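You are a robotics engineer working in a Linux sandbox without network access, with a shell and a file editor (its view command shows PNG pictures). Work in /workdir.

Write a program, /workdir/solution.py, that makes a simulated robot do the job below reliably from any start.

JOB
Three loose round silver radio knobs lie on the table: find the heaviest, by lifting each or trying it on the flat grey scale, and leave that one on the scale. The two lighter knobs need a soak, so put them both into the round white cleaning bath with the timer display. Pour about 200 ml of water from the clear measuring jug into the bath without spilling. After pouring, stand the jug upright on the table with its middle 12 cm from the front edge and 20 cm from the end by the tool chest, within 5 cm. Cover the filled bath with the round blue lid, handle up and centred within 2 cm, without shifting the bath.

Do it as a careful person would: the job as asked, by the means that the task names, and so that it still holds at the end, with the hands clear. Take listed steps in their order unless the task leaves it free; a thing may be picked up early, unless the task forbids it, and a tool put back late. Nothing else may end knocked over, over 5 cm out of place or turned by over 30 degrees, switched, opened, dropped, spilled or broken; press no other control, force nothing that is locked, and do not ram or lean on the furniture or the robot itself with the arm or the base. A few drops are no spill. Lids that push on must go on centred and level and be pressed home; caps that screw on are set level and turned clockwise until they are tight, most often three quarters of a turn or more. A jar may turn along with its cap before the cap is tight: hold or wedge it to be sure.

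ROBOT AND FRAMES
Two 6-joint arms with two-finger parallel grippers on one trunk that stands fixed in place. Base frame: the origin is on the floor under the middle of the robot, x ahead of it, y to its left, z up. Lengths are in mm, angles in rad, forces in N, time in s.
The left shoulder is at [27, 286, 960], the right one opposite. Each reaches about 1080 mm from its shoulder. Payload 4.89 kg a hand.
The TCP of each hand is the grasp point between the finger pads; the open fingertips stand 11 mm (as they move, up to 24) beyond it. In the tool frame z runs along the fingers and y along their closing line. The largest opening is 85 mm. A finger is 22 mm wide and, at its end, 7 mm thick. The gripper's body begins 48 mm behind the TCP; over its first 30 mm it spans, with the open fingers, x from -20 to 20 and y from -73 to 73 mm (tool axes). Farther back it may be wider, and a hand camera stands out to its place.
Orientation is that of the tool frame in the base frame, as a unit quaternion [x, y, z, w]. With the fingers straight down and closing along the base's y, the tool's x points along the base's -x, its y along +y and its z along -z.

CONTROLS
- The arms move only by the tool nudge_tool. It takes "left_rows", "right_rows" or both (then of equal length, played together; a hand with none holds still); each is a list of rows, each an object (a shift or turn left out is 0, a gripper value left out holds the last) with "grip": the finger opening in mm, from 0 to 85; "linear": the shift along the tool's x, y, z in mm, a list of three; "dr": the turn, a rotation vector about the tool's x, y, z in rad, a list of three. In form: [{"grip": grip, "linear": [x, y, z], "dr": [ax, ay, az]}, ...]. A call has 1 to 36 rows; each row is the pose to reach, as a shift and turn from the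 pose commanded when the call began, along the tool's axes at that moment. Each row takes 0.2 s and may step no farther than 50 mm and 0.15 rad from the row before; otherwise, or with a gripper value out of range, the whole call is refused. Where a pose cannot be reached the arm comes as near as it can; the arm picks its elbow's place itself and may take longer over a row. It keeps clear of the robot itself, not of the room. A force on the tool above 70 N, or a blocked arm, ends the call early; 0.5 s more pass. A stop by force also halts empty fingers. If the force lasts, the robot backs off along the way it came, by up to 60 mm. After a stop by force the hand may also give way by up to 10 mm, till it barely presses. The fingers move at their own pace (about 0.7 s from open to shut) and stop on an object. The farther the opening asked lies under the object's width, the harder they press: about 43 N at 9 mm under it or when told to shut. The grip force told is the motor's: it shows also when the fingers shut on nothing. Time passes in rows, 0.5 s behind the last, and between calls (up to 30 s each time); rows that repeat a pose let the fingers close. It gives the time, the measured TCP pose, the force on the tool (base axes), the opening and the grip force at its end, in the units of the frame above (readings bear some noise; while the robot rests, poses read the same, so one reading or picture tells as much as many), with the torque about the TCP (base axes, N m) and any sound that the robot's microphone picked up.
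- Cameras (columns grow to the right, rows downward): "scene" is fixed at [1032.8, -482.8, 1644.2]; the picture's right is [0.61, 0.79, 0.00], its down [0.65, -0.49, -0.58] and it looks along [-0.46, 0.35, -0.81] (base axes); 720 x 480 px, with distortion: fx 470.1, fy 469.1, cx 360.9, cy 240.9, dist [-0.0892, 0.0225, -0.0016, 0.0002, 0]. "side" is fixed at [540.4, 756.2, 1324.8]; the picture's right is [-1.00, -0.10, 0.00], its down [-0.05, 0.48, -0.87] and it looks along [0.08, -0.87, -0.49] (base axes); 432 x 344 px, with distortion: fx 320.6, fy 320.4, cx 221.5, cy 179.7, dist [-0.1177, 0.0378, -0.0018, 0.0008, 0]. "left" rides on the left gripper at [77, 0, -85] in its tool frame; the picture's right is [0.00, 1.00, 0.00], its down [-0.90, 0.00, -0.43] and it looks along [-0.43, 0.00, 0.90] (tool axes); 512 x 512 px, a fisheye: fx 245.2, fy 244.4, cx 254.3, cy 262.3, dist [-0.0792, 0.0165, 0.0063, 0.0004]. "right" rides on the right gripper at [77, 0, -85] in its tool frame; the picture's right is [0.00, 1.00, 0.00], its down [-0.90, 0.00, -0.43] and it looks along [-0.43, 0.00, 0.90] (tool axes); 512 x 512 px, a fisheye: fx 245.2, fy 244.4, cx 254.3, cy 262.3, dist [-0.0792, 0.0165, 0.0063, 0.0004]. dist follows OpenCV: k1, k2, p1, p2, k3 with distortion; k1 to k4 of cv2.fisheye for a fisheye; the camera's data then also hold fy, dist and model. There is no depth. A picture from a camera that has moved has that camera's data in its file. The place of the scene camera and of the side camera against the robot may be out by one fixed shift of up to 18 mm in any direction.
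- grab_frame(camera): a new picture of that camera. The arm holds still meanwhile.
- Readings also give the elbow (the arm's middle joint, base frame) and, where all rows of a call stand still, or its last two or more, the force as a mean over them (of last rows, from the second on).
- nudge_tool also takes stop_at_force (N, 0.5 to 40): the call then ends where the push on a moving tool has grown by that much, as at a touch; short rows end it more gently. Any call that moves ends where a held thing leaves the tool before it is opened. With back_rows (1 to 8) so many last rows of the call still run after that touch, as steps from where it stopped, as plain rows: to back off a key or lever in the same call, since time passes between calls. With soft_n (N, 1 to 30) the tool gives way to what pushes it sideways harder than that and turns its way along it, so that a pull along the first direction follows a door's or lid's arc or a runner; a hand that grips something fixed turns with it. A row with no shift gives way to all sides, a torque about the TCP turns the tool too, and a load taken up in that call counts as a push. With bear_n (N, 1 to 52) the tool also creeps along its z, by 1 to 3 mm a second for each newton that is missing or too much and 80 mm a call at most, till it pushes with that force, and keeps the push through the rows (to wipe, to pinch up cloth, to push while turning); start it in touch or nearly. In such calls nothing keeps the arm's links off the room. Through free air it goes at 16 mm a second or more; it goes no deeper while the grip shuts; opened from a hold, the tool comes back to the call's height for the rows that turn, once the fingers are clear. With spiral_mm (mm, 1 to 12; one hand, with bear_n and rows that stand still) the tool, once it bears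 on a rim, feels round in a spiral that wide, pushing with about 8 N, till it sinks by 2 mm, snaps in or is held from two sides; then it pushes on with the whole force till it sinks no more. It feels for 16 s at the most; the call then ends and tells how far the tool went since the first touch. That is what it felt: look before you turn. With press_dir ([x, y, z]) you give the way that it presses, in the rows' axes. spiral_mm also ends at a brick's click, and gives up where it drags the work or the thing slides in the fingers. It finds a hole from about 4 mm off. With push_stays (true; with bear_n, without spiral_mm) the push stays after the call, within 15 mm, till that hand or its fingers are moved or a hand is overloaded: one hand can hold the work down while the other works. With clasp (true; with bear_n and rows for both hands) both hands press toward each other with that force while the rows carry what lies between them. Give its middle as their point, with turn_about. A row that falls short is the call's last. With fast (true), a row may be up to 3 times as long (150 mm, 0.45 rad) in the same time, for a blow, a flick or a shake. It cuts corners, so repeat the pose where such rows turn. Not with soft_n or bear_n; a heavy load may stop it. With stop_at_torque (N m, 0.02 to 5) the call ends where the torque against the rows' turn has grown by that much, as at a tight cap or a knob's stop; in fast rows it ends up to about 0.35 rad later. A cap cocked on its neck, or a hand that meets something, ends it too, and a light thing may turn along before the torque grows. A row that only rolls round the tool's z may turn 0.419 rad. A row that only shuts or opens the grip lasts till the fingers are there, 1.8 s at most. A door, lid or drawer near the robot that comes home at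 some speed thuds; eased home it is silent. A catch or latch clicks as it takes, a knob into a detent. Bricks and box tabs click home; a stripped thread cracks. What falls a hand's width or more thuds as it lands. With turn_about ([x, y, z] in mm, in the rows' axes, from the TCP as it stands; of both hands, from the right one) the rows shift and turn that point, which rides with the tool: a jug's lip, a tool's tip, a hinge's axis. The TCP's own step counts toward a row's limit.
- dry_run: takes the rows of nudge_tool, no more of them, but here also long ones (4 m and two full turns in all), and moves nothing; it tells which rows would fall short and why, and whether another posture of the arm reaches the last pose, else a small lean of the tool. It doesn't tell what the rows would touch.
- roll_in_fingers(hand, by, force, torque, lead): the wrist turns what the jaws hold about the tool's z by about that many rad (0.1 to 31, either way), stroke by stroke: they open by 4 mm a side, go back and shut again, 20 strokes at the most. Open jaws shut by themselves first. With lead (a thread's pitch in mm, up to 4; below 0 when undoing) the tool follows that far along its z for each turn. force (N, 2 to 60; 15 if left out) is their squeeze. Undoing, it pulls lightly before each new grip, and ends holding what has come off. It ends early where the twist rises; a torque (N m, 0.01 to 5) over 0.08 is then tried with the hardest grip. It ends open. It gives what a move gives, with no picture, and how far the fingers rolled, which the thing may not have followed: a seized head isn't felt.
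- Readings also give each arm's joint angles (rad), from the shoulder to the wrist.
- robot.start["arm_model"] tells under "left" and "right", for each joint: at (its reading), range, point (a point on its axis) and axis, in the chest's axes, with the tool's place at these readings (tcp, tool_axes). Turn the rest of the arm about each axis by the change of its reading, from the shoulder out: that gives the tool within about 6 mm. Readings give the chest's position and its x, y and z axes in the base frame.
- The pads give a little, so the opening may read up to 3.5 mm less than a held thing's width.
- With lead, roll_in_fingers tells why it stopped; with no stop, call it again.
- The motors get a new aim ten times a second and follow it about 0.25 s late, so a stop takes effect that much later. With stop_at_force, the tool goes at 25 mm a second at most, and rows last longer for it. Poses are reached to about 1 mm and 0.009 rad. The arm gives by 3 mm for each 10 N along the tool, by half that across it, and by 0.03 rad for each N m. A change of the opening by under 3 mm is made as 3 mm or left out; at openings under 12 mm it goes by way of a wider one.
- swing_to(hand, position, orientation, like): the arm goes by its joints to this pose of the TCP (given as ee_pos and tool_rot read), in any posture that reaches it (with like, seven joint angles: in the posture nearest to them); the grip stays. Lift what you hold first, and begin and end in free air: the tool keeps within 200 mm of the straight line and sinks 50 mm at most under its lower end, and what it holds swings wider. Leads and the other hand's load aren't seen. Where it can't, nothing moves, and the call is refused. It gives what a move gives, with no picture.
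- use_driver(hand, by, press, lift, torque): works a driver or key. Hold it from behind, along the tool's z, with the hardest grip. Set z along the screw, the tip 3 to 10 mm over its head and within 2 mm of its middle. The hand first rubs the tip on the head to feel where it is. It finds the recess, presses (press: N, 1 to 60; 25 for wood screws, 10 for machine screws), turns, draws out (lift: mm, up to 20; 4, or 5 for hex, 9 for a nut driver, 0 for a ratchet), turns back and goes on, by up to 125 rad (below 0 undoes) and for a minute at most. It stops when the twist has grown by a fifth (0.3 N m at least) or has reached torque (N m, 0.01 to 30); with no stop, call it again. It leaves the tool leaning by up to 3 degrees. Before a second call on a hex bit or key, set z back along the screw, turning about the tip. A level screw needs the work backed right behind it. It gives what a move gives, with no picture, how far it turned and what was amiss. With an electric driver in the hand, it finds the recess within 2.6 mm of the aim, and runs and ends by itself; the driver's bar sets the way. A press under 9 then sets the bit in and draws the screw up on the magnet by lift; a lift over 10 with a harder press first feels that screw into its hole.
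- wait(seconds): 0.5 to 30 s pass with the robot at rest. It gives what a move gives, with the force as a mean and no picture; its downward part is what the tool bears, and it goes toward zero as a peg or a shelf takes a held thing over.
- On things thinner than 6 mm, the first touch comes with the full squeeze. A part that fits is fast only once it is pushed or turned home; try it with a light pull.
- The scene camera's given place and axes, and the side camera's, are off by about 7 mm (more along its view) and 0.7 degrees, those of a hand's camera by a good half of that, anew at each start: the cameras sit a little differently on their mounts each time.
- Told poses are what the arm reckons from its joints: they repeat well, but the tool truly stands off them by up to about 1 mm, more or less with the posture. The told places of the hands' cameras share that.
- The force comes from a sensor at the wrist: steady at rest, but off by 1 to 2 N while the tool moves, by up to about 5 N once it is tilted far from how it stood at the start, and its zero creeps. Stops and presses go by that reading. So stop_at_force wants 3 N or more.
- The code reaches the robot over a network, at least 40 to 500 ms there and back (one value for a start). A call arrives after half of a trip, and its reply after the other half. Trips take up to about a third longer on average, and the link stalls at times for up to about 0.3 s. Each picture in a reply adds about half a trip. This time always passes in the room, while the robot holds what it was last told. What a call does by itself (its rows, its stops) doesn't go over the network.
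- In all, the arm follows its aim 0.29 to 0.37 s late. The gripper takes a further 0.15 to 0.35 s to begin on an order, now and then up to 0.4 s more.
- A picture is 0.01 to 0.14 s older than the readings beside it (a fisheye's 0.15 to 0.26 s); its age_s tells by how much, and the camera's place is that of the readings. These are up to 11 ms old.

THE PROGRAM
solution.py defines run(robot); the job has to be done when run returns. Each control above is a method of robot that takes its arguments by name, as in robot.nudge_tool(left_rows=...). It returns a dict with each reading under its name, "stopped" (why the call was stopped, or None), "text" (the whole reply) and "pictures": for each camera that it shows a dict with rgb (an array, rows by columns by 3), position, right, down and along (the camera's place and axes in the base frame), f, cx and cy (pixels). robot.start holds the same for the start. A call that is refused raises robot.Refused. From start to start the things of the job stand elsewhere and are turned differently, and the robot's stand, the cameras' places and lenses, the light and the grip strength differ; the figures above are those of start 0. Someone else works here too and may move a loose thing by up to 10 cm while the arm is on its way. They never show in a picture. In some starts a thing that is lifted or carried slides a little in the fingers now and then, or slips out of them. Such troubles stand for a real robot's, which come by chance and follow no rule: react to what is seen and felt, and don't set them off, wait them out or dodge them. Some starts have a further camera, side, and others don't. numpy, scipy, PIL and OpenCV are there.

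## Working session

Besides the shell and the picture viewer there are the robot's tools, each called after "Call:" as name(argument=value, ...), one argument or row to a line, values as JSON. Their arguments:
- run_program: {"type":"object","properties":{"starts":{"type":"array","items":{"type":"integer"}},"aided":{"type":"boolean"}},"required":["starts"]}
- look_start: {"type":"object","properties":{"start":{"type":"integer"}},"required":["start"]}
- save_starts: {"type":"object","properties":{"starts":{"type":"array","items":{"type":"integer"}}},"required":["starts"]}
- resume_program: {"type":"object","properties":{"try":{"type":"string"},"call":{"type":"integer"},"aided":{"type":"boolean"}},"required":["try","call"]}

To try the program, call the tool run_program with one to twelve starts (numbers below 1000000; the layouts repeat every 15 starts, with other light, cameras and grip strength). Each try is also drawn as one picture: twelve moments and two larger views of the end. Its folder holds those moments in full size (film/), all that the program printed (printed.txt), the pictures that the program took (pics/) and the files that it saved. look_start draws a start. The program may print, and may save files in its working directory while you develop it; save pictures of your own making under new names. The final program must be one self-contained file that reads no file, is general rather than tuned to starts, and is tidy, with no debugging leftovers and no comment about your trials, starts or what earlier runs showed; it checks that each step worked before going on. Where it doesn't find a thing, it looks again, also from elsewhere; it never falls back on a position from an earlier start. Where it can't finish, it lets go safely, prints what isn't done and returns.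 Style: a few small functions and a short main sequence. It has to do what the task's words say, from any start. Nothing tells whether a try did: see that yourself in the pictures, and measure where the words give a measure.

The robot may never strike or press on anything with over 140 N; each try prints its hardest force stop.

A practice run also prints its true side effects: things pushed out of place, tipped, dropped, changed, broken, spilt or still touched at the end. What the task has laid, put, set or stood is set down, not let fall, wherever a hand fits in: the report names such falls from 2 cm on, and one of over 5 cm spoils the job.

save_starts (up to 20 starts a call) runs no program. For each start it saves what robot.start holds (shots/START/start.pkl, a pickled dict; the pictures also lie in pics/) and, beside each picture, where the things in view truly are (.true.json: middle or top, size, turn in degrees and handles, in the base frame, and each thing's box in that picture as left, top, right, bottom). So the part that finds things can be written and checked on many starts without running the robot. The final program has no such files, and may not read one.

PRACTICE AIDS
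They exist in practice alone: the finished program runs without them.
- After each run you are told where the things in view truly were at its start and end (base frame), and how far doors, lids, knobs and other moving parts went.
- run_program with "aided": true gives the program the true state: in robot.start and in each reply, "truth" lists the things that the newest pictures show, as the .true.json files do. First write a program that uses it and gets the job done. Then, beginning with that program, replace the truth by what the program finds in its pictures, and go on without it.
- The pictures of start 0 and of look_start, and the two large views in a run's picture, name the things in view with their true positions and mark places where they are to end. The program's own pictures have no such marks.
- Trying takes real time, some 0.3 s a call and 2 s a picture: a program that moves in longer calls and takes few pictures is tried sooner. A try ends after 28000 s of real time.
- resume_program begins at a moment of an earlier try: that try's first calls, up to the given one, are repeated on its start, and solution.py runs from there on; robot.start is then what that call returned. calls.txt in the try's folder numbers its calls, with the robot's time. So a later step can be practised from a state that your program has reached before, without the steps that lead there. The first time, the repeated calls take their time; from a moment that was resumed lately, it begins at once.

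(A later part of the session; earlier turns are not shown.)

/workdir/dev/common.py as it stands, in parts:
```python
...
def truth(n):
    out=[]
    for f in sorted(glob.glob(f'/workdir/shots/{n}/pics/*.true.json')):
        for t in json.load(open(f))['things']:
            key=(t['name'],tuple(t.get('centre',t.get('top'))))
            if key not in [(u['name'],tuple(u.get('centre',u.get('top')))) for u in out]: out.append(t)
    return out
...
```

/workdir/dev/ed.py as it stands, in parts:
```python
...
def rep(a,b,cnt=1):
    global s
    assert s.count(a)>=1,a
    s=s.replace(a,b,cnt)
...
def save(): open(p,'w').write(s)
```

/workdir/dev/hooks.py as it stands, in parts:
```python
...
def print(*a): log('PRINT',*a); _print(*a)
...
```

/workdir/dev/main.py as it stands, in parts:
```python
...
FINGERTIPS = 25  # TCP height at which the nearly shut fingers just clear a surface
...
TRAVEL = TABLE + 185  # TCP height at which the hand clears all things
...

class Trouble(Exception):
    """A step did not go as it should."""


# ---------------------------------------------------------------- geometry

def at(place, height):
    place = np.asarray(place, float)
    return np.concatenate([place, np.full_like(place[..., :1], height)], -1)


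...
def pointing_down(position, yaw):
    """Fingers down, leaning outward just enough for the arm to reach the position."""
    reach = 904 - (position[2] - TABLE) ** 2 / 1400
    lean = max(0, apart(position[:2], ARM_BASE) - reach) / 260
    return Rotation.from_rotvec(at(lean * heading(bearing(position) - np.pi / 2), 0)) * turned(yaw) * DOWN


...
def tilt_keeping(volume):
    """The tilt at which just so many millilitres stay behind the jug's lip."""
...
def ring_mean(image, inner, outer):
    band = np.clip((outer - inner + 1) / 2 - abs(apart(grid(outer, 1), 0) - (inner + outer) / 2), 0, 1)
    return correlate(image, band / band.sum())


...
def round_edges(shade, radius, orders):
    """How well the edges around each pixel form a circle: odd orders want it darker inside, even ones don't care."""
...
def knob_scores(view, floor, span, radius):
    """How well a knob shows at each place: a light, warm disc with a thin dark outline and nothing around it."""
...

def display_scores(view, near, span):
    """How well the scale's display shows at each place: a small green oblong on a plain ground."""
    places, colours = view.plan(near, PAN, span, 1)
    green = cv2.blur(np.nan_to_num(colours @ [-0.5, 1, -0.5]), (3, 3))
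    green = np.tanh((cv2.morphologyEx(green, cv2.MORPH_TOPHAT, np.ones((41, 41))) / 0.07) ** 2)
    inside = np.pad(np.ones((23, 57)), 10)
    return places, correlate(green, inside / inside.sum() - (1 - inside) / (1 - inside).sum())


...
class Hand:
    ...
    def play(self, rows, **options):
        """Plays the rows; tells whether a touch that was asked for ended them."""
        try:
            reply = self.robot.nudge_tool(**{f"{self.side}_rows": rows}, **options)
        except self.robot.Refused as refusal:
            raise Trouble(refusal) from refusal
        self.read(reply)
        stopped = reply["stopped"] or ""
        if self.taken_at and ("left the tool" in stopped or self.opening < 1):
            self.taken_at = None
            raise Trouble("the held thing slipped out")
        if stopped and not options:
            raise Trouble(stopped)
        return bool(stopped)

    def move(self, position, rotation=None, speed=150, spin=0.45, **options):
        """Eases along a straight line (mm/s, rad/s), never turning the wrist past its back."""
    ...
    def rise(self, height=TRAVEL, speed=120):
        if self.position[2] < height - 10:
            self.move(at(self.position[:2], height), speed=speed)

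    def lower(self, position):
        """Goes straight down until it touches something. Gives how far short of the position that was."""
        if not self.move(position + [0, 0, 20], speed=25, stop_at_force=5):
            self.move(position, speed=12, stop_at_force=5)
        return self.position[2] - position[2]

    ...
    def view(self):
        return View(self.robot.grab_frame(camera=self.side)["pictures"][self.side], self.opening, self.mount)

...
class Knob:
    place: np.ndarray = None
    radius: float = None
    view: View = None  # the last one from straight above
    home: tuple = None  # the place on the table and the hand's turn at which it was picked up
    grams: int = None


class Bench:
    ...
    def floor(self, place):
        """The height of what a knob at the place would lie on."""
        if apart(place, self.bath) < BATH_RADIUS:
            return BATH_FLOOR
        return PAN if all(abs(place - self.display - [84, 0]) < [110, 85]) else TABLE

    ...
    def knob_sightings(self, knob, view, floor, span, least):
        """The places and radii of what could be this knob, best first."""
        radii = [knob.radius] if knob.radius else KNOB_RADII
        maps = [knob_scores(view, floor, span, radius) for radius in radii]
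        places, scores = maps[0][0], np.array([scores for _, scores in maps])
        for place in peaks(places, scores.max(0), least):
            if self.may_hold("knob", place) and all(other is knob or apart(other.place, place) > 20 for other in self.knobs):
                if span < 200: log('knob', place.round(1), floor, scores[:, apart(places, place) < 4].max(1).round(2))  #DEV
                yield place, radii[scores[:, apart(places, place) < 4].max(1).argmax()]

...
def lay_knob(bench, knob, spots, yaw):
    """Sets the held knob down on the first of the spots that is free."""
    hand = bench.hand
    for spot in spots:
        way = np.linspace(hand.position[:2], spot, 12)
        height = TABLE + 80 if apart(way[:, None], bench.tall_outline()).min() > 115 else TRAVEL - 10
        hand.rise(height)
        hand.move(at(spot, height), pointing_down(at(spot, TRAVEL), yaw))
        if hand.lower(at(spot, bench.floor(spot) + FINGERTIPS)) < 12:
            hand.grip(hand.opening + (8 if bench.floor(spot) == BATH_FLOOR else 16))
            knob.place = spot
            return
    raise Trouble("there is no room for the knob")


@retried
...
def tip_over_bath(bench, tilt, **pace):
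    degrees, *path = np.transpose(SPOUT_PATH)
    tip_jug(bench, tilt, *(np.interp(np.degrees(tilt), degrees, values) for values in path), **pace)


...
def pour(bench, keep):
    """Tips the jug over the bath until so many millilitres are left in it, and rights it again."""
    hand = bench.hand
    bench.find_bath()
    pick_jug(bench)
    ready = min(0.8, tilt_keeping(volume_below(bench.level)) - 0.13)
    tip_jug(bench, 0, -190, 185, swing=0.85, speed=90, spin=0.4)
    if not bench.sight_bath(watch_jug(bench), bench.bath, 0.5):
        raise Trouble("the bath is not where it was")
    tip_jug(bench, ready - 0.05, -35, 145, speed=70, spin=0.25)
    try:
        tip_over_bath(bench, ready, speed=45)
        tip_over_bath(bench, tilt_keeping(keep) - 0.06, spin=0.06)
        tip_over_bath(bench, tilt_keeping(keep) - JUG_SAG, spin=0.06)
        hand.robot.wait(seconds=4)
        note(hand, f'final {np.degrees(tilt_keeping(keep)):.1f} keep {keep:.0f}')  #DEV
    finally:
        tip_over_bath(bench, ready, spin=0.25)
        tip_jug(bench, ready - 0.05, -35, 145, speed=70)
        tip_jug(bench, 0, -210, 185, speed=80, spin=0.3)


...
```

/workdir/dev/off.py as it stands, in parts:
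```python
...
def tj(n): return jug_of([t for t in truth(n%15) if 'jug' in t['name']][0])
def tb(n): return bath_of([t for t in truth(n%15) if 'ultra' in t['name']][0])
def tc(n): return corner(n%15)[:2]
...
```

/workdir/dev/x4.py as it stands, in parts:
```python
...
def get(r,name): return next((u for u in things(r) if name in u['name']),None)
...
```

```bash
cd /workdir && cat dev/lump.py dev/odd.py dev/off.py dev/hooks.py dev/ed.py dev/build.sh; ls; ls runs 2>/dev/null | tail -30
```

```text
from odd import *
def parts(view, floor, span, radius):
    places, colours = view.plan(view.position[:2], floor + 16, span, 1)
    colours = cv2.GaussianBlur(colours, (5, 5), 0.8)
    grey, cool = colours.mean(-1), colours @ [-2, 1, 1]
    edges = np.nan_to_num(np.tanh((np.hypot(*np.gradient(grey)) / 0.04) ** 4), nan=1)
    busy = ring_mean(edges, 0, radius) - 3 * ring_mean(edges, radius + 6, radius + 8)
    disc = np.max([round_edges(grey, r, (2, 4)) for r in (radius,)],0)
    warm = round_edges(cool, radius, (1, 3))
    foreign = ring_mean(~(cool < np.nanpercentile(cool, 25) + 0.1), 0, radius - 3)
    return places, np.array([busy, disc, warm, foreign])
if __name__=='__main__':
  for name,r,p,v,v2,ref in ODD:
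    o=f'{name:11}{r}'
    for u in (v,v2):
        pl,F=parts(u,PAN if name=='gap' else TABLE,130,r); m=apart(pl,p[:2])<7; sc=F[:3].max(0)-F[3]
        if m.any():
            q=best(pl,np.where(apart(pl,p[:2])<16,sc,-1))[0]
            o+=f'  {F[:3,m].max(1)} {F[3,m].min():.2f} = {sc[m].max():.2f} err {apart(q,p[:2]):.0f}'
    print(o)
from off import *
ODD=[]
for run in sorted(glob.glob('../runs/017_*')):
    V=views(run[8:])
    for l in open(run+'/log.txt'):
        m=re.match(r'\[\d+ v(\d+)\] ODD (\w+) ([\d.]+) (\[.*\])',l)
        if m: i=int(m[1]); ODD.append((m[2],float(m[3]),np.array(ast.literal_eval(m[4])),V[i],V[i+1],V[5]))
V=views('016_start18'); ODD.append(('lean',20.5,np.array([588,40,760.]),V[44],V[39],V[38]))
if __name__=='__main__': mont([show(o[3],o[2][:2],TABLE+14,45,.5) for o in ODD],'m.png',8,1)
import sys,pickle,glob; sys.path.insert(0,'/workdir/dev')
import main; from main import *
main.log=lambda *a:None
from common import truth,corner,logs,load; from lib0 import jug_of,bath_of; from mont import mont
np.set_printoptions(precision=2,suppress=True,linewidth=200)
def views(run,final=True):
    V=pickle.load(open(glob.glob(f'/workdir/runs/{run}/views.pkl')[0],'rb'))
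    return [View(v[0],v[1],V[-1][2] if final else v[2]) for v in V]
def show(v,c,z,span,step):
    pl,col=v.plan(np.array(c,float),z,span,step); return np.nan_to_num(np.exp(col)-10,nan=0).clip(0,255).astype('u1')[:,:,::-1].copy()
def raw(v): return v.picture['rgb'][:,:,::-1].copy()
def fmt(c,s): return f'({c[0]:.1f},{c[1]:.1f}) {s:.2f}'
def best(pl,sc):
    i=np.unravel_index(sc.argmax(),sc.shape); return pl[i],sc[i]
def tj(n): return jug_of([t for t in truth(n%15) if 'jug' in t['name']][0])
def tb(n): return bath_of([t for t in truth(n%15) if 'ultra' in t['name']][0])
def tc(n): return corner(n%15)[:2]
import re,ast
def notes(run,tags):
    out=[]
    for l in open(f'/workdir/runs/{run}/log.txt'):
        m=re.match(r'\[(\d+) v(\d+)\] (\w+) ',l)
        if m and m[3] in tags and ' tilt ' in l:
            t=ast.literal_eval(l[l.rindex('[(') :]) if '[(' in l else None
            out.append((m[3],int(m[2]),t and np.array(t[0][1]),t and t[0][2]))
    return out
def tviews(run):
    R=pickle.load(open(f'/workdir/runs/{run}/views.pkl','rb')); V=views(run)
    for v,r in zip(V,R): v.tcp=r[4]; v.rot=Rotation.from_quat(r[5]); v.t=r[3]
    return V


# ---- development hooks
import pickle as _pk
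_S={'t':0,'views':[],'lines':[],'reply':None}
def log(*a):
    _S['lines'].append(f"[{_S['t']:.0f} v{len(_S['views'])-1}] "+' '.join(map(str,a)))
def _tr(names):
    t=(_S['reply'] or {}).get('truth') or []
    t=t['things'] if isinstance(t,dict) else t
    return [(u['name'],u.get('centre'),u.get('tilt')) for u in t if any(n in u['name'] for n in names)]
def note(hand,tag):
    r=_S['reply']
    log(tag,hand.position.round(1),'tilt',np.degrees(np.arccos(min(1,-hand.rotation.apply([0,0,1])[2]))).round(2),'w',hand.opening,'gf',r.get('right_grasp_force'),'f',r.get('right_ft_force'),'tq',r.get('right_wrist_torque'),_tr(['bath lid'] if 'lid' in tag else ['jug']))
class _Robot:
    def __init__(s,r): s._r=r; s.start=r.start; s.Refused=r.Refused
    def __getattr__(s,n):
        def call(**k):
            r=getattr(s._r,n)(**k)
            if n!='grab_frame':
                _S['reply']=r; _S['t']=r.get('time',_S['t'])
                if r.get('stopped'): log('STOP',r['stopped'][:90],r.get('right_ee_pos'),r.get('right_ft_force'))
                for l in r['text'].split('\n'):
                    if 'sound' in l.lower() or 'heard' in l.lower(): log('SOUND',l[:100])
            return r
        return call
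_view=Hand.view
def _logged_view(self):
    v=_view(self); _S['views'].append((v.picture,self.opening,self.mount.copy(),_S['t'],self.position,self.rotation.as_quat())); return v
Hand.view=_logged_view
_print=print
def print(*a): log('PRINT',*a); _print(*a)
_run=run
def run(robot):
    try: _run(_Robot(robot))
    finally:
        log('end'); open('log.txt','w').write('\n'.join(_S['lines'])+'\n'); _pk.dump(_S['views'],open('views.pkl','wb'))
p='/workdir/dev/main.py'; s=open(p).read()
def rep(a,b,cnt=1):
    global s
    assert s.count(a)>=1,a
    s=s.replace(a,b,cnt)
def between(a,b,new):
    global s
    i=s.index(a); j=s.index(b,i) if b else len(s)
    s=s[:i]+new+s[j:]
def save(): open(p,'w').write(s)
cd /workdir
if [ "$1" = final ]; then grep -v '#DEV' dev/main.py > solution.py; else cat dev/main.py dev/hooks.py > solution.py; fi
python3 -c "import solution" && rm -rf __pycache__
dev
pics
runs
shots
solution.py
start0
013_start18
013_start22
013_start4
014_start0
014_start1
014_start15
014_start18
014_start22
015_start15
015_start16
015_start18
015_start20
015_start22
015_start24
015_start28
015_start32
016_start18
016_start19
016_start21
016_start22
016_start24
016_start25
016_start27
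016_start29
016_start38
016_start41
017_start0
017_start27
017_start3
017_start38
```

```bash
cd /workdir/dev && cat x4.py; python3 lump.py; ls -t *.py | head -8; grep -n -E "STOP|SOUND|PRINT" ../runs/016_start18/log.txt | head -20
```

```text
def things(r):
    t=r['truth']; return t['things'] if isinstance(t,dict) else t
def get(r,name): return next((u for u in things(r) if name in u['name']),None)
def run(robot):
    hand=Hand(robot,'right'); Hand(robot,'left').move(LEFT_REST)
    bench=Bench(hand)
    b=get(robot.start,'ultra'); bench.bath=np.array(b['centre'][:2])+12*heading(np.radians(b['yaw']+90))
    bench.corner=np.array(get(robot.start,'table end')['top'][:2])+10-JUG_GOAL
    bench.lid=np.array(get(robot.start,'bath lid')['centre'][:2]); bench.calibrate()
    j=get(robot.start,'jug'); bench.handle=np.radians(j['yaw']); bench.jug=np.array(j['centre'][:2])-15*heading(bench.handle)
    bench.display=bench.corner+[39,590]
    for u in things(robot.start):
        if 'pulled' in u['name']: bench.knobs.append(Knob(np.array(u['centre'][:2]),20.5 if 'tuning' in u['name'] else 14.5))
    big=bench.corner[0]<340
    knob=next(k for k in bench.knobs if (k.radius>18)==big)
    bench.inspect_knob(knob,knob.place)
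    C=bench.corner
    for name,spot in (('traycorner',C+[266,462]),('scaleedge',C+[200,505]),('lidedge',bench.lid+[80,-10]),('traywall',C+[305,464]),('onlid',bench.lid+[48,20]),('board',C+[395,390]),('intray',C+[300,505]),('gap',C+[250,540])):
        try: pick_knob(bench,knob)
        except Trouble as t: log('PICKFAIL',t); hand.rise(); continue
        log('held',hand.opening,hand.position)
        try:
            hand.rise(TABLE+80); hand.move(at(spot,TABLE+80),DOWN); hand.move(at(spot,TABLE+55)); hand.grip(hand.opening+16)
        except Trouble as t: log(t)
        v=hand.look_down_on(spot,TABLE+270); r=robot.wait(seconds=.5); hand.play([{}])
        u=min((u for u in things(_S['reply']) if 'pulled' in u['name']),key=lambda u:apart(u['centre'][:2],spot))
        pl,sc=knob_scores(v,TABLE,130,knob.radius); p=np.array(u['centre'][:2])
        log('ODD',name,knob.radius,u['centre'],u.get('tilt'),sc[apart(pl,p)<8].max().round(2))
        hand.look_down_on(spot+[50,-50],TABLE+270)
        knob.place,knob.view=p,v
traycorner 14.5  [-0.35  0.43  0.29] -0.00 = 0.43 err 1  [-0.14  0.4   0.25] -0.00 = 0.40 err 1
scaleedge  14.5  [0.42 0.25 0.26] -0.00 = 0.42 err 4  [-0.07  0.34  0.34] -0.00 = 0.34 err 4
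lidedge    14.5  [0.03 0.29 0.31] 0.06 = 0.20 err 2
traywall   14.5  [-0.45  0.42  0.22] -0.00 = 0.42 err 1  [-0.57  0.41  0.18] -0.00 = 0.41 err 1
onlid      14.5  [-0.34  0.53  0.52] -0.00 = 0.53 err 1  [-0.24  0.46  0.43] -0.00 = 0.46 err 2
board      14.5  [-1.39  0.39  0.12] 0.00 = 0.34 err 2  [-1.08  0.45  0.1 ] 0.27 = -0.14 err 12
intray     14.5  [0.13 0.7  0.7 ] 0.00 = 0.70 err 1  [-0.04  0.68  0.57] -0.00 = 0.68 err 0
gap        14.5  [-0.05  0.52  0.71] 0.00 = 0.71 err 1  [-0.1  0.7  0.5] 0.00 = 0.70 err 1
traycorner 20.5  [0.45 0.18 0.2 ] -0.00 = 0.45 err 4  [-0.1   0.33  0.23] -0.00 = 0.33 err 9
scaleedge  20.5  [-0.    0.29  0.39] -0.00 = 0.39 err 2  [-0.13  0.4   0.29] -0.00 = 0.40 err 0
lidedge    20.5  [-0.24  0.56  0.25] 0.04 = 0.50 err 4  [-0.06  0.37  0.29] -0.00 = 0.37 err 3
traywall   20.5  [0.11 0.2  0.21] -0.00 = 0.21 err 9  [-0.21  0.35  0.28] 0.07 = 0.25 err 4
onlid      20.5  [-0.39  0.38  0.43] 0.00 = 0.43 err 4  [-0.82  0.41  0.41] -0.00 = 0.41 err 1
traycorner 20.5  [0.52 0.24 0.18] -0.00 = 0.52 err 4  [0.12 0.34 0.17] -0.00 = 0.34 err 5
scaleedge  20.5  [-0.37  0.47  0.36] -0.00 = 0.47 err 1  [-0.57  0.53  0.28] -0.00 = 0.53 err 2
lidedge    20.5  [0.47 0.28 0.15] 0.00 = 0.46 err 2  [0.33 0.16 0.19] -0.00 = 0.33 err 3
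traywall   20.5  [0.47 0.25 0.15] 0.08 = 0.39 err 4  [0.1  0.38 0.22] 0.13 = 0.21 err 3
onlid      20.5  [0.35 0.37 0.25] 0.05 = 0.23 err 6  [0.19 0.42 0.26] 0.15 = 0.17 err 3
board      20.5  [-0.66  0.52  0.3 ] 0.12 = 0.35 err 2  [-0.8   0.4   0.32] 0.14 = 0.16 err 8
intray     20.5  [0.42 0.34 0.77] 0.17 = 0.55 err 0  [0.17 0.28 0.68] 0.18 = 0.44 err 1
lean       20.5  [0.13 0.45 0.55] -0.00 = 0.55 err 2  [-0.24  0.41  0.47] -0.00 = 0.47 err 2
lump.py
t.py
odd.py
x4.py
main.py
e.py
ks.py
kl.py
25:[118 v30] PRINT The 29 mm knob weighs 14 g
28:[183 v34] PRINT The 29 mm knob weighs 14 g
30:[210 v35] STOP stopped in row 8 (right hand): the held thing left the tool; the commanded pose is now the [581.6, -222.1, 785.3] [-1.0, -0.2, 0.0]
31:[210 v35] PRINT return_knob: the held thing slipped out; trying again
34:[244 v38] STOP stopped in row 7 (right hand): the held thing left the tool; the commanded pose is now the [490.7, 144.5, 818.5] [-1.2, 0.6, -0.2]
35:[244 v38] PRINT weigh_knob: the held thing slipped out; trying again
42:[280 v47] PRINT weigh_knob: the knob is nowhere to be seen; trying again
49:[313 v56] PRINT weigh_knob: the knob is nowhere to be seen; trying again
56:[341 v63] PRINT Stopped: the knob is nowhere to be seen. Not done: weigh the knobs, leave the heaviest on the scale, soak the lighter knobs, make room for the jug, pour the water, stand the jug, cover the bath, check and withdraw
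```

```bash
cd /workdir/dev && python3 odd.py
```

```text
(no output)
```

View /workdir/dev/m.png

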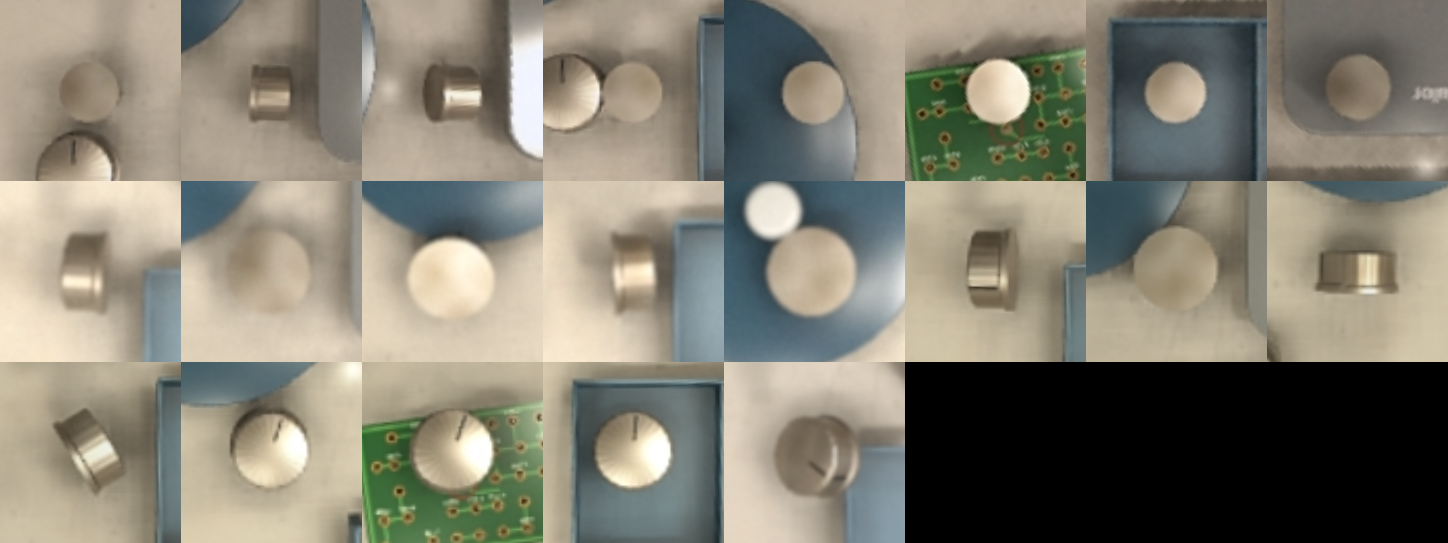

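```bash
cd /workdir/dev && cat t.py; cat common.py; sed -n 34,42p ../runs/016_start18/log.txt | cut -c1-220
```

```text
from lump import *
N=[]
for run in ('016_start18','016_start22','016_start25','015_start24','016_start41'):
    K=[[float(m[1]),float(m[2])] for m in re.finditer(r'\] knob \[ *([-\d.]+) +([-\d.]+) *\]',open(f'../runs/{run}/log.txt').read())]+[[588,40],[425,245]]
    seen=set(); c=tc(int(run.split('t')[-1]))
    for i,v in enumerate(views(run,False)[:50]):
        key=tuple((v.position/30).round())
        if i<7 or v.position[2]<1000 or key in seen or v.opening<60: continue
        seen.add(key)
        for r in KNOB_RADII:
            pl,F=parts(v,TABLE,170,r); sc=F[:3].max(0)-F[3]
            for p in peaks(pl,sc,.28):
                if apart(K,p).min()>25 and min(p-c)>5: N.append((sc[apart(pl,p)<.1][0],F[:3,apart(pl,p)<.1].argmax(),r,(p-c).round(),show(v,p,TABLE+16,47,1)))
N.sort(key=lambda n:-n[0]); print(len(N))
U=[]
for n in N:
    if sum(apart(n[3],u[3])<25 for u in U)<1: U.append(n)
for n in U: cv2.putText(n[4],f'{n[0]:.2f} {n[1]} {n[2]:.0f}',(1,10),0,.36,(0,0,255),1); cv2.putText(n[4],f'{n[3][0]:.0f},{n[3][1]:.0f}',(1,90),0,.36,(0,0,255),1)
mont([n[4] for n in U[:64]],'m.png',16,1)
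import pickle, json, glob, numpy as np, cv2
def load(n): return pickle.load(open(f'/workdir/shots/{n}/start.pkl','rb'))
def truth(n):
    out=[]
    for f in sorted(glob.glob(f'/workdir/shots/{n}/pics/*.true.json')):
        for t in json.load(open(f))['things']:
            key=(t['name'],tuple(t.get('centre',t.get('top'))))
            if key not in [(u['name'],tuple(u.get('centre',u.get('top')))) for u in out]: out.append(t)
    return out
def pic(path):
    d=json.load(open(path.replace('.png','.json')))
    for k in ('position','right','down','along','dist'): d[k]=np.array(d[k],float)
    d['rgb']=cv2.imread(path)[:,:,::-1].copy(); return d
def project(c,P):
    v=(np.asarray(P,float)-c['position'])@np.array([c['right'],c['down'],c['along']]).T
    k=c['dist']
    if c['model']=='fisheye':
        r=np.hypot(v[...,0],v[...,1])+1e-9; th=np.arctan2(r,v[...,2]); t2=th*th
        s=th*(1+t2*(k[0]+t2*(k[1]+t2*(k[2]+t2*k[3]))))/r
        x,y=v[...,0]*s,v[...,1]*s
    else:
        a,b=v[...,0]/v[...,2],v[...,1]/v[...,2]; r2=a*a+b*b; s=1+r2*(k[0]+r2*(k[1]+r2*k[4]))
        x=a*s+2*k[2]*a*b+k[3]*(r2+2*a*a); y=b*s+k[2]*(r2+2*b*b)+2*k[3]*a*b
    return np.stack([c['cx']+c['f']*x,c['cy']+c['fy']*y],-1)
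def plane(c,o,u,v,ur,vr,res=.25,grid=10):
    U,V=np.meshgrid(np.arange(*ur,res),np.arange(*vr,res))
    px=project(c,np.array(o,float)+U[...,None]*np.array(u,float)+V[...,None]*np.array(v,float)).astype('f4')
    im=cv2.remap(c['rgb'],px[...,0],px[...,1],cv2.INTER_CUBIC)[:,:,::-1].copy()
    if grid:
        for a in range(int(np.ceil(ur[0]/grid))*grid,int(ur[1]),grid):
            for b in range(int(np.ceil(vr[0]/grid))*grid,int(vr[1]),grid):
                cv2.circle(im,(int((a-ur[0])/res),int((b-vr[0])/res)),2 if a%50==0 and b%50==0 else 1,(0,0,255) if a%50==0 or b%50==0 else (255,0,0),-1)
    return im
def ray(c,px):
    K=np.array([[c['f'],0,c['cx']],[0,c['fy'],c['cy']],[0,0,1.]])
    p=np.array(px,float).reshape(-1,1,2)
    u=(cv2.fisheye.undistortPoints(p,K,c['dist']) if c['model']=='fisheye' else cv2.undistortPoints(p,K,c['dist'])).reshape(-1,2)
    d=u[:,:1]*c['right']+u[:,1:]*c['down']+c['along']; return d/np.linalg.norm(d,axis=1)[:,None]
def onz(c,px,z):
    d=ray(c,px); return c['position']+d*((z-c['position'][2])/d[:,2:])
def corner(n):
    t=[t for t in truth(n) if t['name']=='table end'][0]['top']; return np.array([t[0]-110,t[1]-190,0])
def tri(obs):
    A=np.zeros((3,3)); b=np.zeros(3)
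    for n,cam,px in obs:
        c=load(n)['pictures'][cam]; d=ray(c,px)[0]; M=np.eye(3)-np.outer(d,d); A+=M; b+=M@(c['position']-corner(n))
    return np.linalg.solve(A,b).round()
def logs(n,run='006'):
    log=pickle.load(open(f'/workdir/runs/{run}_start{n}/log.pkl','rb'))
    for l in log:
        for k in ('position','right','down','along','dist'): l[1][k]=np.array(l[1][k],float)
    return log
[244 v38] STOP stopped in row 7 (right hand): the held thing left the tool; the commanded pose is now the [490.7, 144.5, 818.5] [-1.2, 0.6, -0.2]
[244 v38] PRINT weigh_knob: the held thing slipped out; trying again
[256 v41] suggest knob (150, 450) []
[260 v42] suggest knob (370, 500) []
[265 v43] suggest knob (330, 330) [[266.0, 460.0]]
[272 v45] suggest knob (130, 130) []
[277 v46] suggest knob (480, 200) []
[280 v47] suggest knob (300, 60) []
[280 v47] PRINT weigh_knob: the knob is nowhere to be seen; trying again
```

```bash
cd /workdir/dev && sed -i 's/foreign = ring_mean(~(cool < np.nanpercentile(cool, 25) + 0.1), 0, radius - 3)/foreign = ring_mean(~(cool < np.nanpercentile(cool, 25) + 0.1) | (grey < np.nanpercentile(grey, 80) - 0.9), 0, radius - 3)/' lump.py && python3 lump.py | cut -c1-70 && time python3 t.py
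```

```text
traycorner 14.5  [-0.35  0.43  0.29] -0.00 = 0.43 err 1  [-0.14  0.4  
scaleedge  14.5  [0.42 0.25 0.26] -0.00 = 0.42 err 4  [-0.07  0.34  0.
lidedge    14.5  [0.03 0.29 0.31] 0.06 = 0.20 err 2
traywall   14.5  [-0.45  0.42  0.22] 0.00 = 0.42 err 1  [-0.57  0.41  
onlid      14.5  [-0.34  0.53  0.52] 0.00 = 0.53 err 1  [-0.24  0.46  
board      14.5  [-1.39  0.39  0.12] 0.00 = 0.34 err 2  [-1.08  0.45  
intray     14.5  [0.13 0.7  0.7 ] 0.00 = 0.70 err 1  [-0.04  0.68  0.5
gap        14.5  [-0.05  0.52  0.71] 0.00 = 0.71 err 1  [-0.1  0.7  0.
traycorner 20.5  [0.45 0.18 0.2 ] -0.00 = 0.45 err 4  [-0.1   0.33  0.
scaleedge  20.5  [-0.    0.29  0.39] -0.00 = 0.39 err 2  [-0.13  0.4  
lidedge    20.5  [-0.24  0.56  0.25] 0.04 = 0.50 err 4  [-0.06  0.37  
traywall   20.5  [0.11 0.2  0.21] -0.00 = 0.21 err 9  [-0.21  0.35  0.
onlid      20.5  [-0.39  0.38  0.43] 0.00 = 0.43 err 4  [-0.82  0.41  
traycorner 20.5  [0.52 0.24 0.18] -0.00 = 0.49 err 4  [0.12 0.34 0.17]
scaleedge  20.5  [-0.37  0.47  0.36] -0.00 = 0.47 err 1  [-0.57  0.53 
lidedge    20.5  [0.47 0.28 0.15] 0.00 = 0.46 err 2  [0.33 0.16 0.19] 
traywall   20.5  [0.47 0.25 0.15] 0.08 = 0.39 err 4  [0.1  0.38 0.22] 
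onlid      20.5  [0.35 0.37 0.25] 0.05 = 0.22 err 3  [0.19 0.42 0.26] 
board      20.5  [-0.66  0.52  0.3 ] 0.12 = 0.35 err 2  [-0.8   0.4   
intray     20.5  [0.42 0.34 0.77] 0.17 = 0.55 err 0  [0.17 0.28 0.68] 
lean       20.5  [0.13 0.45 0.55] -0.00 = 0.55 err 2  [-0.24  0.41  0.
5
real	0m16.540s
user	0m16.045s
sys	0m0.786s
```

View /workdir/dev/m.png

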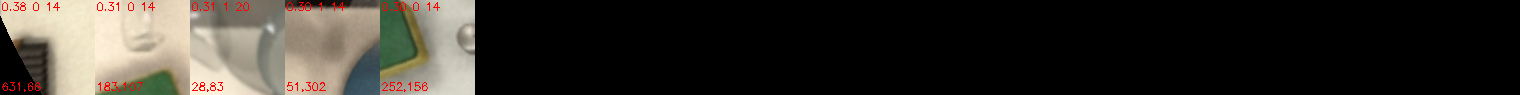

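```bash
cd /workdir/dev && cp main.py main_017.py && cat > e.py <<'EOF'
from ed import *
rep('''def display_scores(''','''def fallen_knob_scores(view, floor, span, radius):
    """The same for a knob that may lie any way up: a silver patch that is round, or else streaky and on its own."""
    places, upright = knob_scores(view, floor, span, radius)
    colours = cv2.GaussianBlur(view.colours(at(places, floor + 16)), (5, 5), 0.8)
    grey, cool = colours.mean(-1), colours @ [-2, 1, 1]
    edges = np.nan_to_num(np.tanh((np.hypot(*np.gradient(grey)) / 0.04) ** 4), nan=1)
    streaky = ring_mean(edges, 0, radius) - 3 * ring_mean(edges, radius + 6, radius + 8)
    shaped = np.max([streaky, round_edges(grey, radius, (2, 4)), round_edges(cool, radius, (1, 3))], 0)
    silver = (cool < np.nanpercentile(cool, 25) + 0.1) & (grey > np.nanpercentile(grey, 80) - 0.9)
    return places, np.maximum(upright, shaped + 0.07 - ring_mean(~silver, 0, radius - 3))


def display_scores(''')
rep('''    grams: int = None
''','''    grams: int = None
    fallen: bool = False
''')
rep('''        maps = [knob_scores(view, floor, span, radius) for radius in radii]''',
    '''        maps = [(fallen_knob_scores if knob.fallen else knob_scores)(view, floor, span, radius) for radius in radii]''')
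rep('''class Trouble(Exception):
    """A step did not go as it should."""
''','''class Trouble(Exception):
    """A step did not go as it should."""


class Slip(Trouble):
    """The held thing left the fingers."""
''')
rep('''raise Trouble("the held thing slipped out")''','''raise Slip("the held thing slipped out")''')
rep('''        hand.rise(height)
        hand.move(at(spot, height), pointing_down(at(spot, TRAVEL), yaw))
        if hand.lower(at(spot, bench.floor(spot) + FINGERTIPS)) < 12:
''','''        try:
            hand.rise(height)
            hand.move(at(spot, height), pointing_down(at(spot, TRAVEL), yaw))
            free = hand.lower(at(spot, bench.floor(spot) + FINGERTIPS)) < 12
        except Slip:
            knob.place, knob.fallen = hand.position[:2], True
            raise
        if free:
''')
rep('''        tip_over_bath(bench, tilt_keeping(keep) - 0.06, spin=0.06)
''','')
save()
EOF
grep -n "0.06" main_009.py | head; python3 e.py; cat > t.py <<'EOF'
from off import *
for n in range(15):
    c=tc(n); T=truth(n)
    K=[(np.array(t['centre'][:2])-c).round().astype(int).tolist() for t in T if 'pulled' in t['name']]
    L=[(np.array(t['centre'][:2])-c).round().astype(int).tolist() for t in T if 'bath lid' in t['name']]
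    j=tj(n); b=tb(n)
    print(n,c,'K',K,'L',L,'J',np.round(np.array(j[0] if np.ndim(j[0]) else j)[:2]-c),'B',np.round(np.array(b[0] if np.ndim(b[0]) else b)[:2]-c))
for t in truth(0): print(t['name'],(np.array(t.get('centre',t.get('top')))-[*tc(0),740]).round(),t.get('size'))
EOF
python3 t.py
```

```text
38:    "2": "26773 54156 00066 01572 16720 57211 78777", "3": "37772 54166 00265 02772 10157 75158 37773",
40:    "6": "16773 56143 74331 77476 74048 66157 16773", "7": "67787 11166 00282 01750 03810 06700 07500",
738:        over_bath(tilt_keeping(keep) - 0.07, spin=0.06)
741:        over_bath(tilt_keeping(keep) - droop, spin=0.06)
0 [ 370. -370.] K [[301, 408], [250, 324], [233, 220]] L [[108, 401]] J [ 98. 106.] B [522. 218.]
1 [ 370. -370.] K [[326, 386], [421, 303], [234, 235]] L [[130, 398]] J [ 54. 141.] B [572. 184.]
2 [ 370. -320.] K [[306, 436], [283, 332], [243, 216]] L [[110, 390]] J [111. 118.] B [544. 221.]
3 [ 320. -420.] K [[328, 413], [292, 336], [259, 196]] L [[127, 402]] J [ 43. 163.] B [475. 100.]
4 [ 370. -370.] K [[318, 423], [321, 336], [285, 265]] L [[153, 392]] J [73. 85.] B [503. 186.]
5 [ 320. -420.] K [[245, 370], [317, 251], [203, 219]] L [[110, 390]] J [109.  83.] B [469. 101.]
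6 [ 320. -420.] K [[319, 424], [265, 337], [185, 275]] L [[110, 390]] J [ 90. 130.] B [451. 117.]
7 [ 320. -370.] K [[314, 359], [337, 278], [152, 255]] L [[110, 390]] J [ 80. 120.] B [521.  93.]
8 [ 370. -370.] K [[319, 400], [414, 267], [235, 214]] L [[110, 390]] J [ 90. 130.] B [490.  92.]
9 [ 370. -370.] K [[311, 361], [229, 341], [183, 253]] L [[69, 399]] J [53. 91.] B [460. 173.]
10 [ 370. -370.] K [[271, 433], [341, 306], [281, 273]] L [[110, 390]] J [47. 90.] B [496. 228.]
11 [ 320. -370.] K [[245, 412], [383, 253], [243, 201]] L [[110, 390]] J [ 90. 130.] B [495. 124.]
12 [ 320. -370.] K [[309, 389], [305, 290], [288, 225]] L [[110, 390]] J [ 69. 138.] B [498. 219.]
13 [ 370. -370.] K [[302, 419], [322, 304], [195, 258]] L [[110, 390]] J [ 65. 119.] B [441. 150.]
14 [ 370. -420.] K [[307, 425], [318, 247], [201, 197]] L [[110, 390]] J [ 90. 130.] B [486. 178.]
pulled tuning knob [301. 408.   9.] [41.0, 41.0, 19.0]
parts scale pan [143. 590.  18.] [146.0, 140.0]
pulled tone knob [250. 324.   9.] [29.0, 29.0, 19.0]
ultrasonic bath [522. 230.  60.] [160.0, 184.0, 120.0]
pulled tone knob [233. 220.   9.] [29.0, 29.0, 19.0]
water jug [99. 91. 72.] [173.0, 120.0, 145.0]
table end [110. 190.   0.] [320.0, 180.0]
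bath lid [108. 401.  16.] [158.0, 158.0, 32.0]
parts scale [125. 590.   9.] [170.0, 220.0, 18.0]
parts scale tare button [ 39. 535.  19.] None
sorting tray [308. 585.  10.] [220.0, 90.0, 20.0]
sponge [250. 100.  16.] None
```

```bash
cd /workdir && sh dev/build.sh
```

```text
(no output)
```

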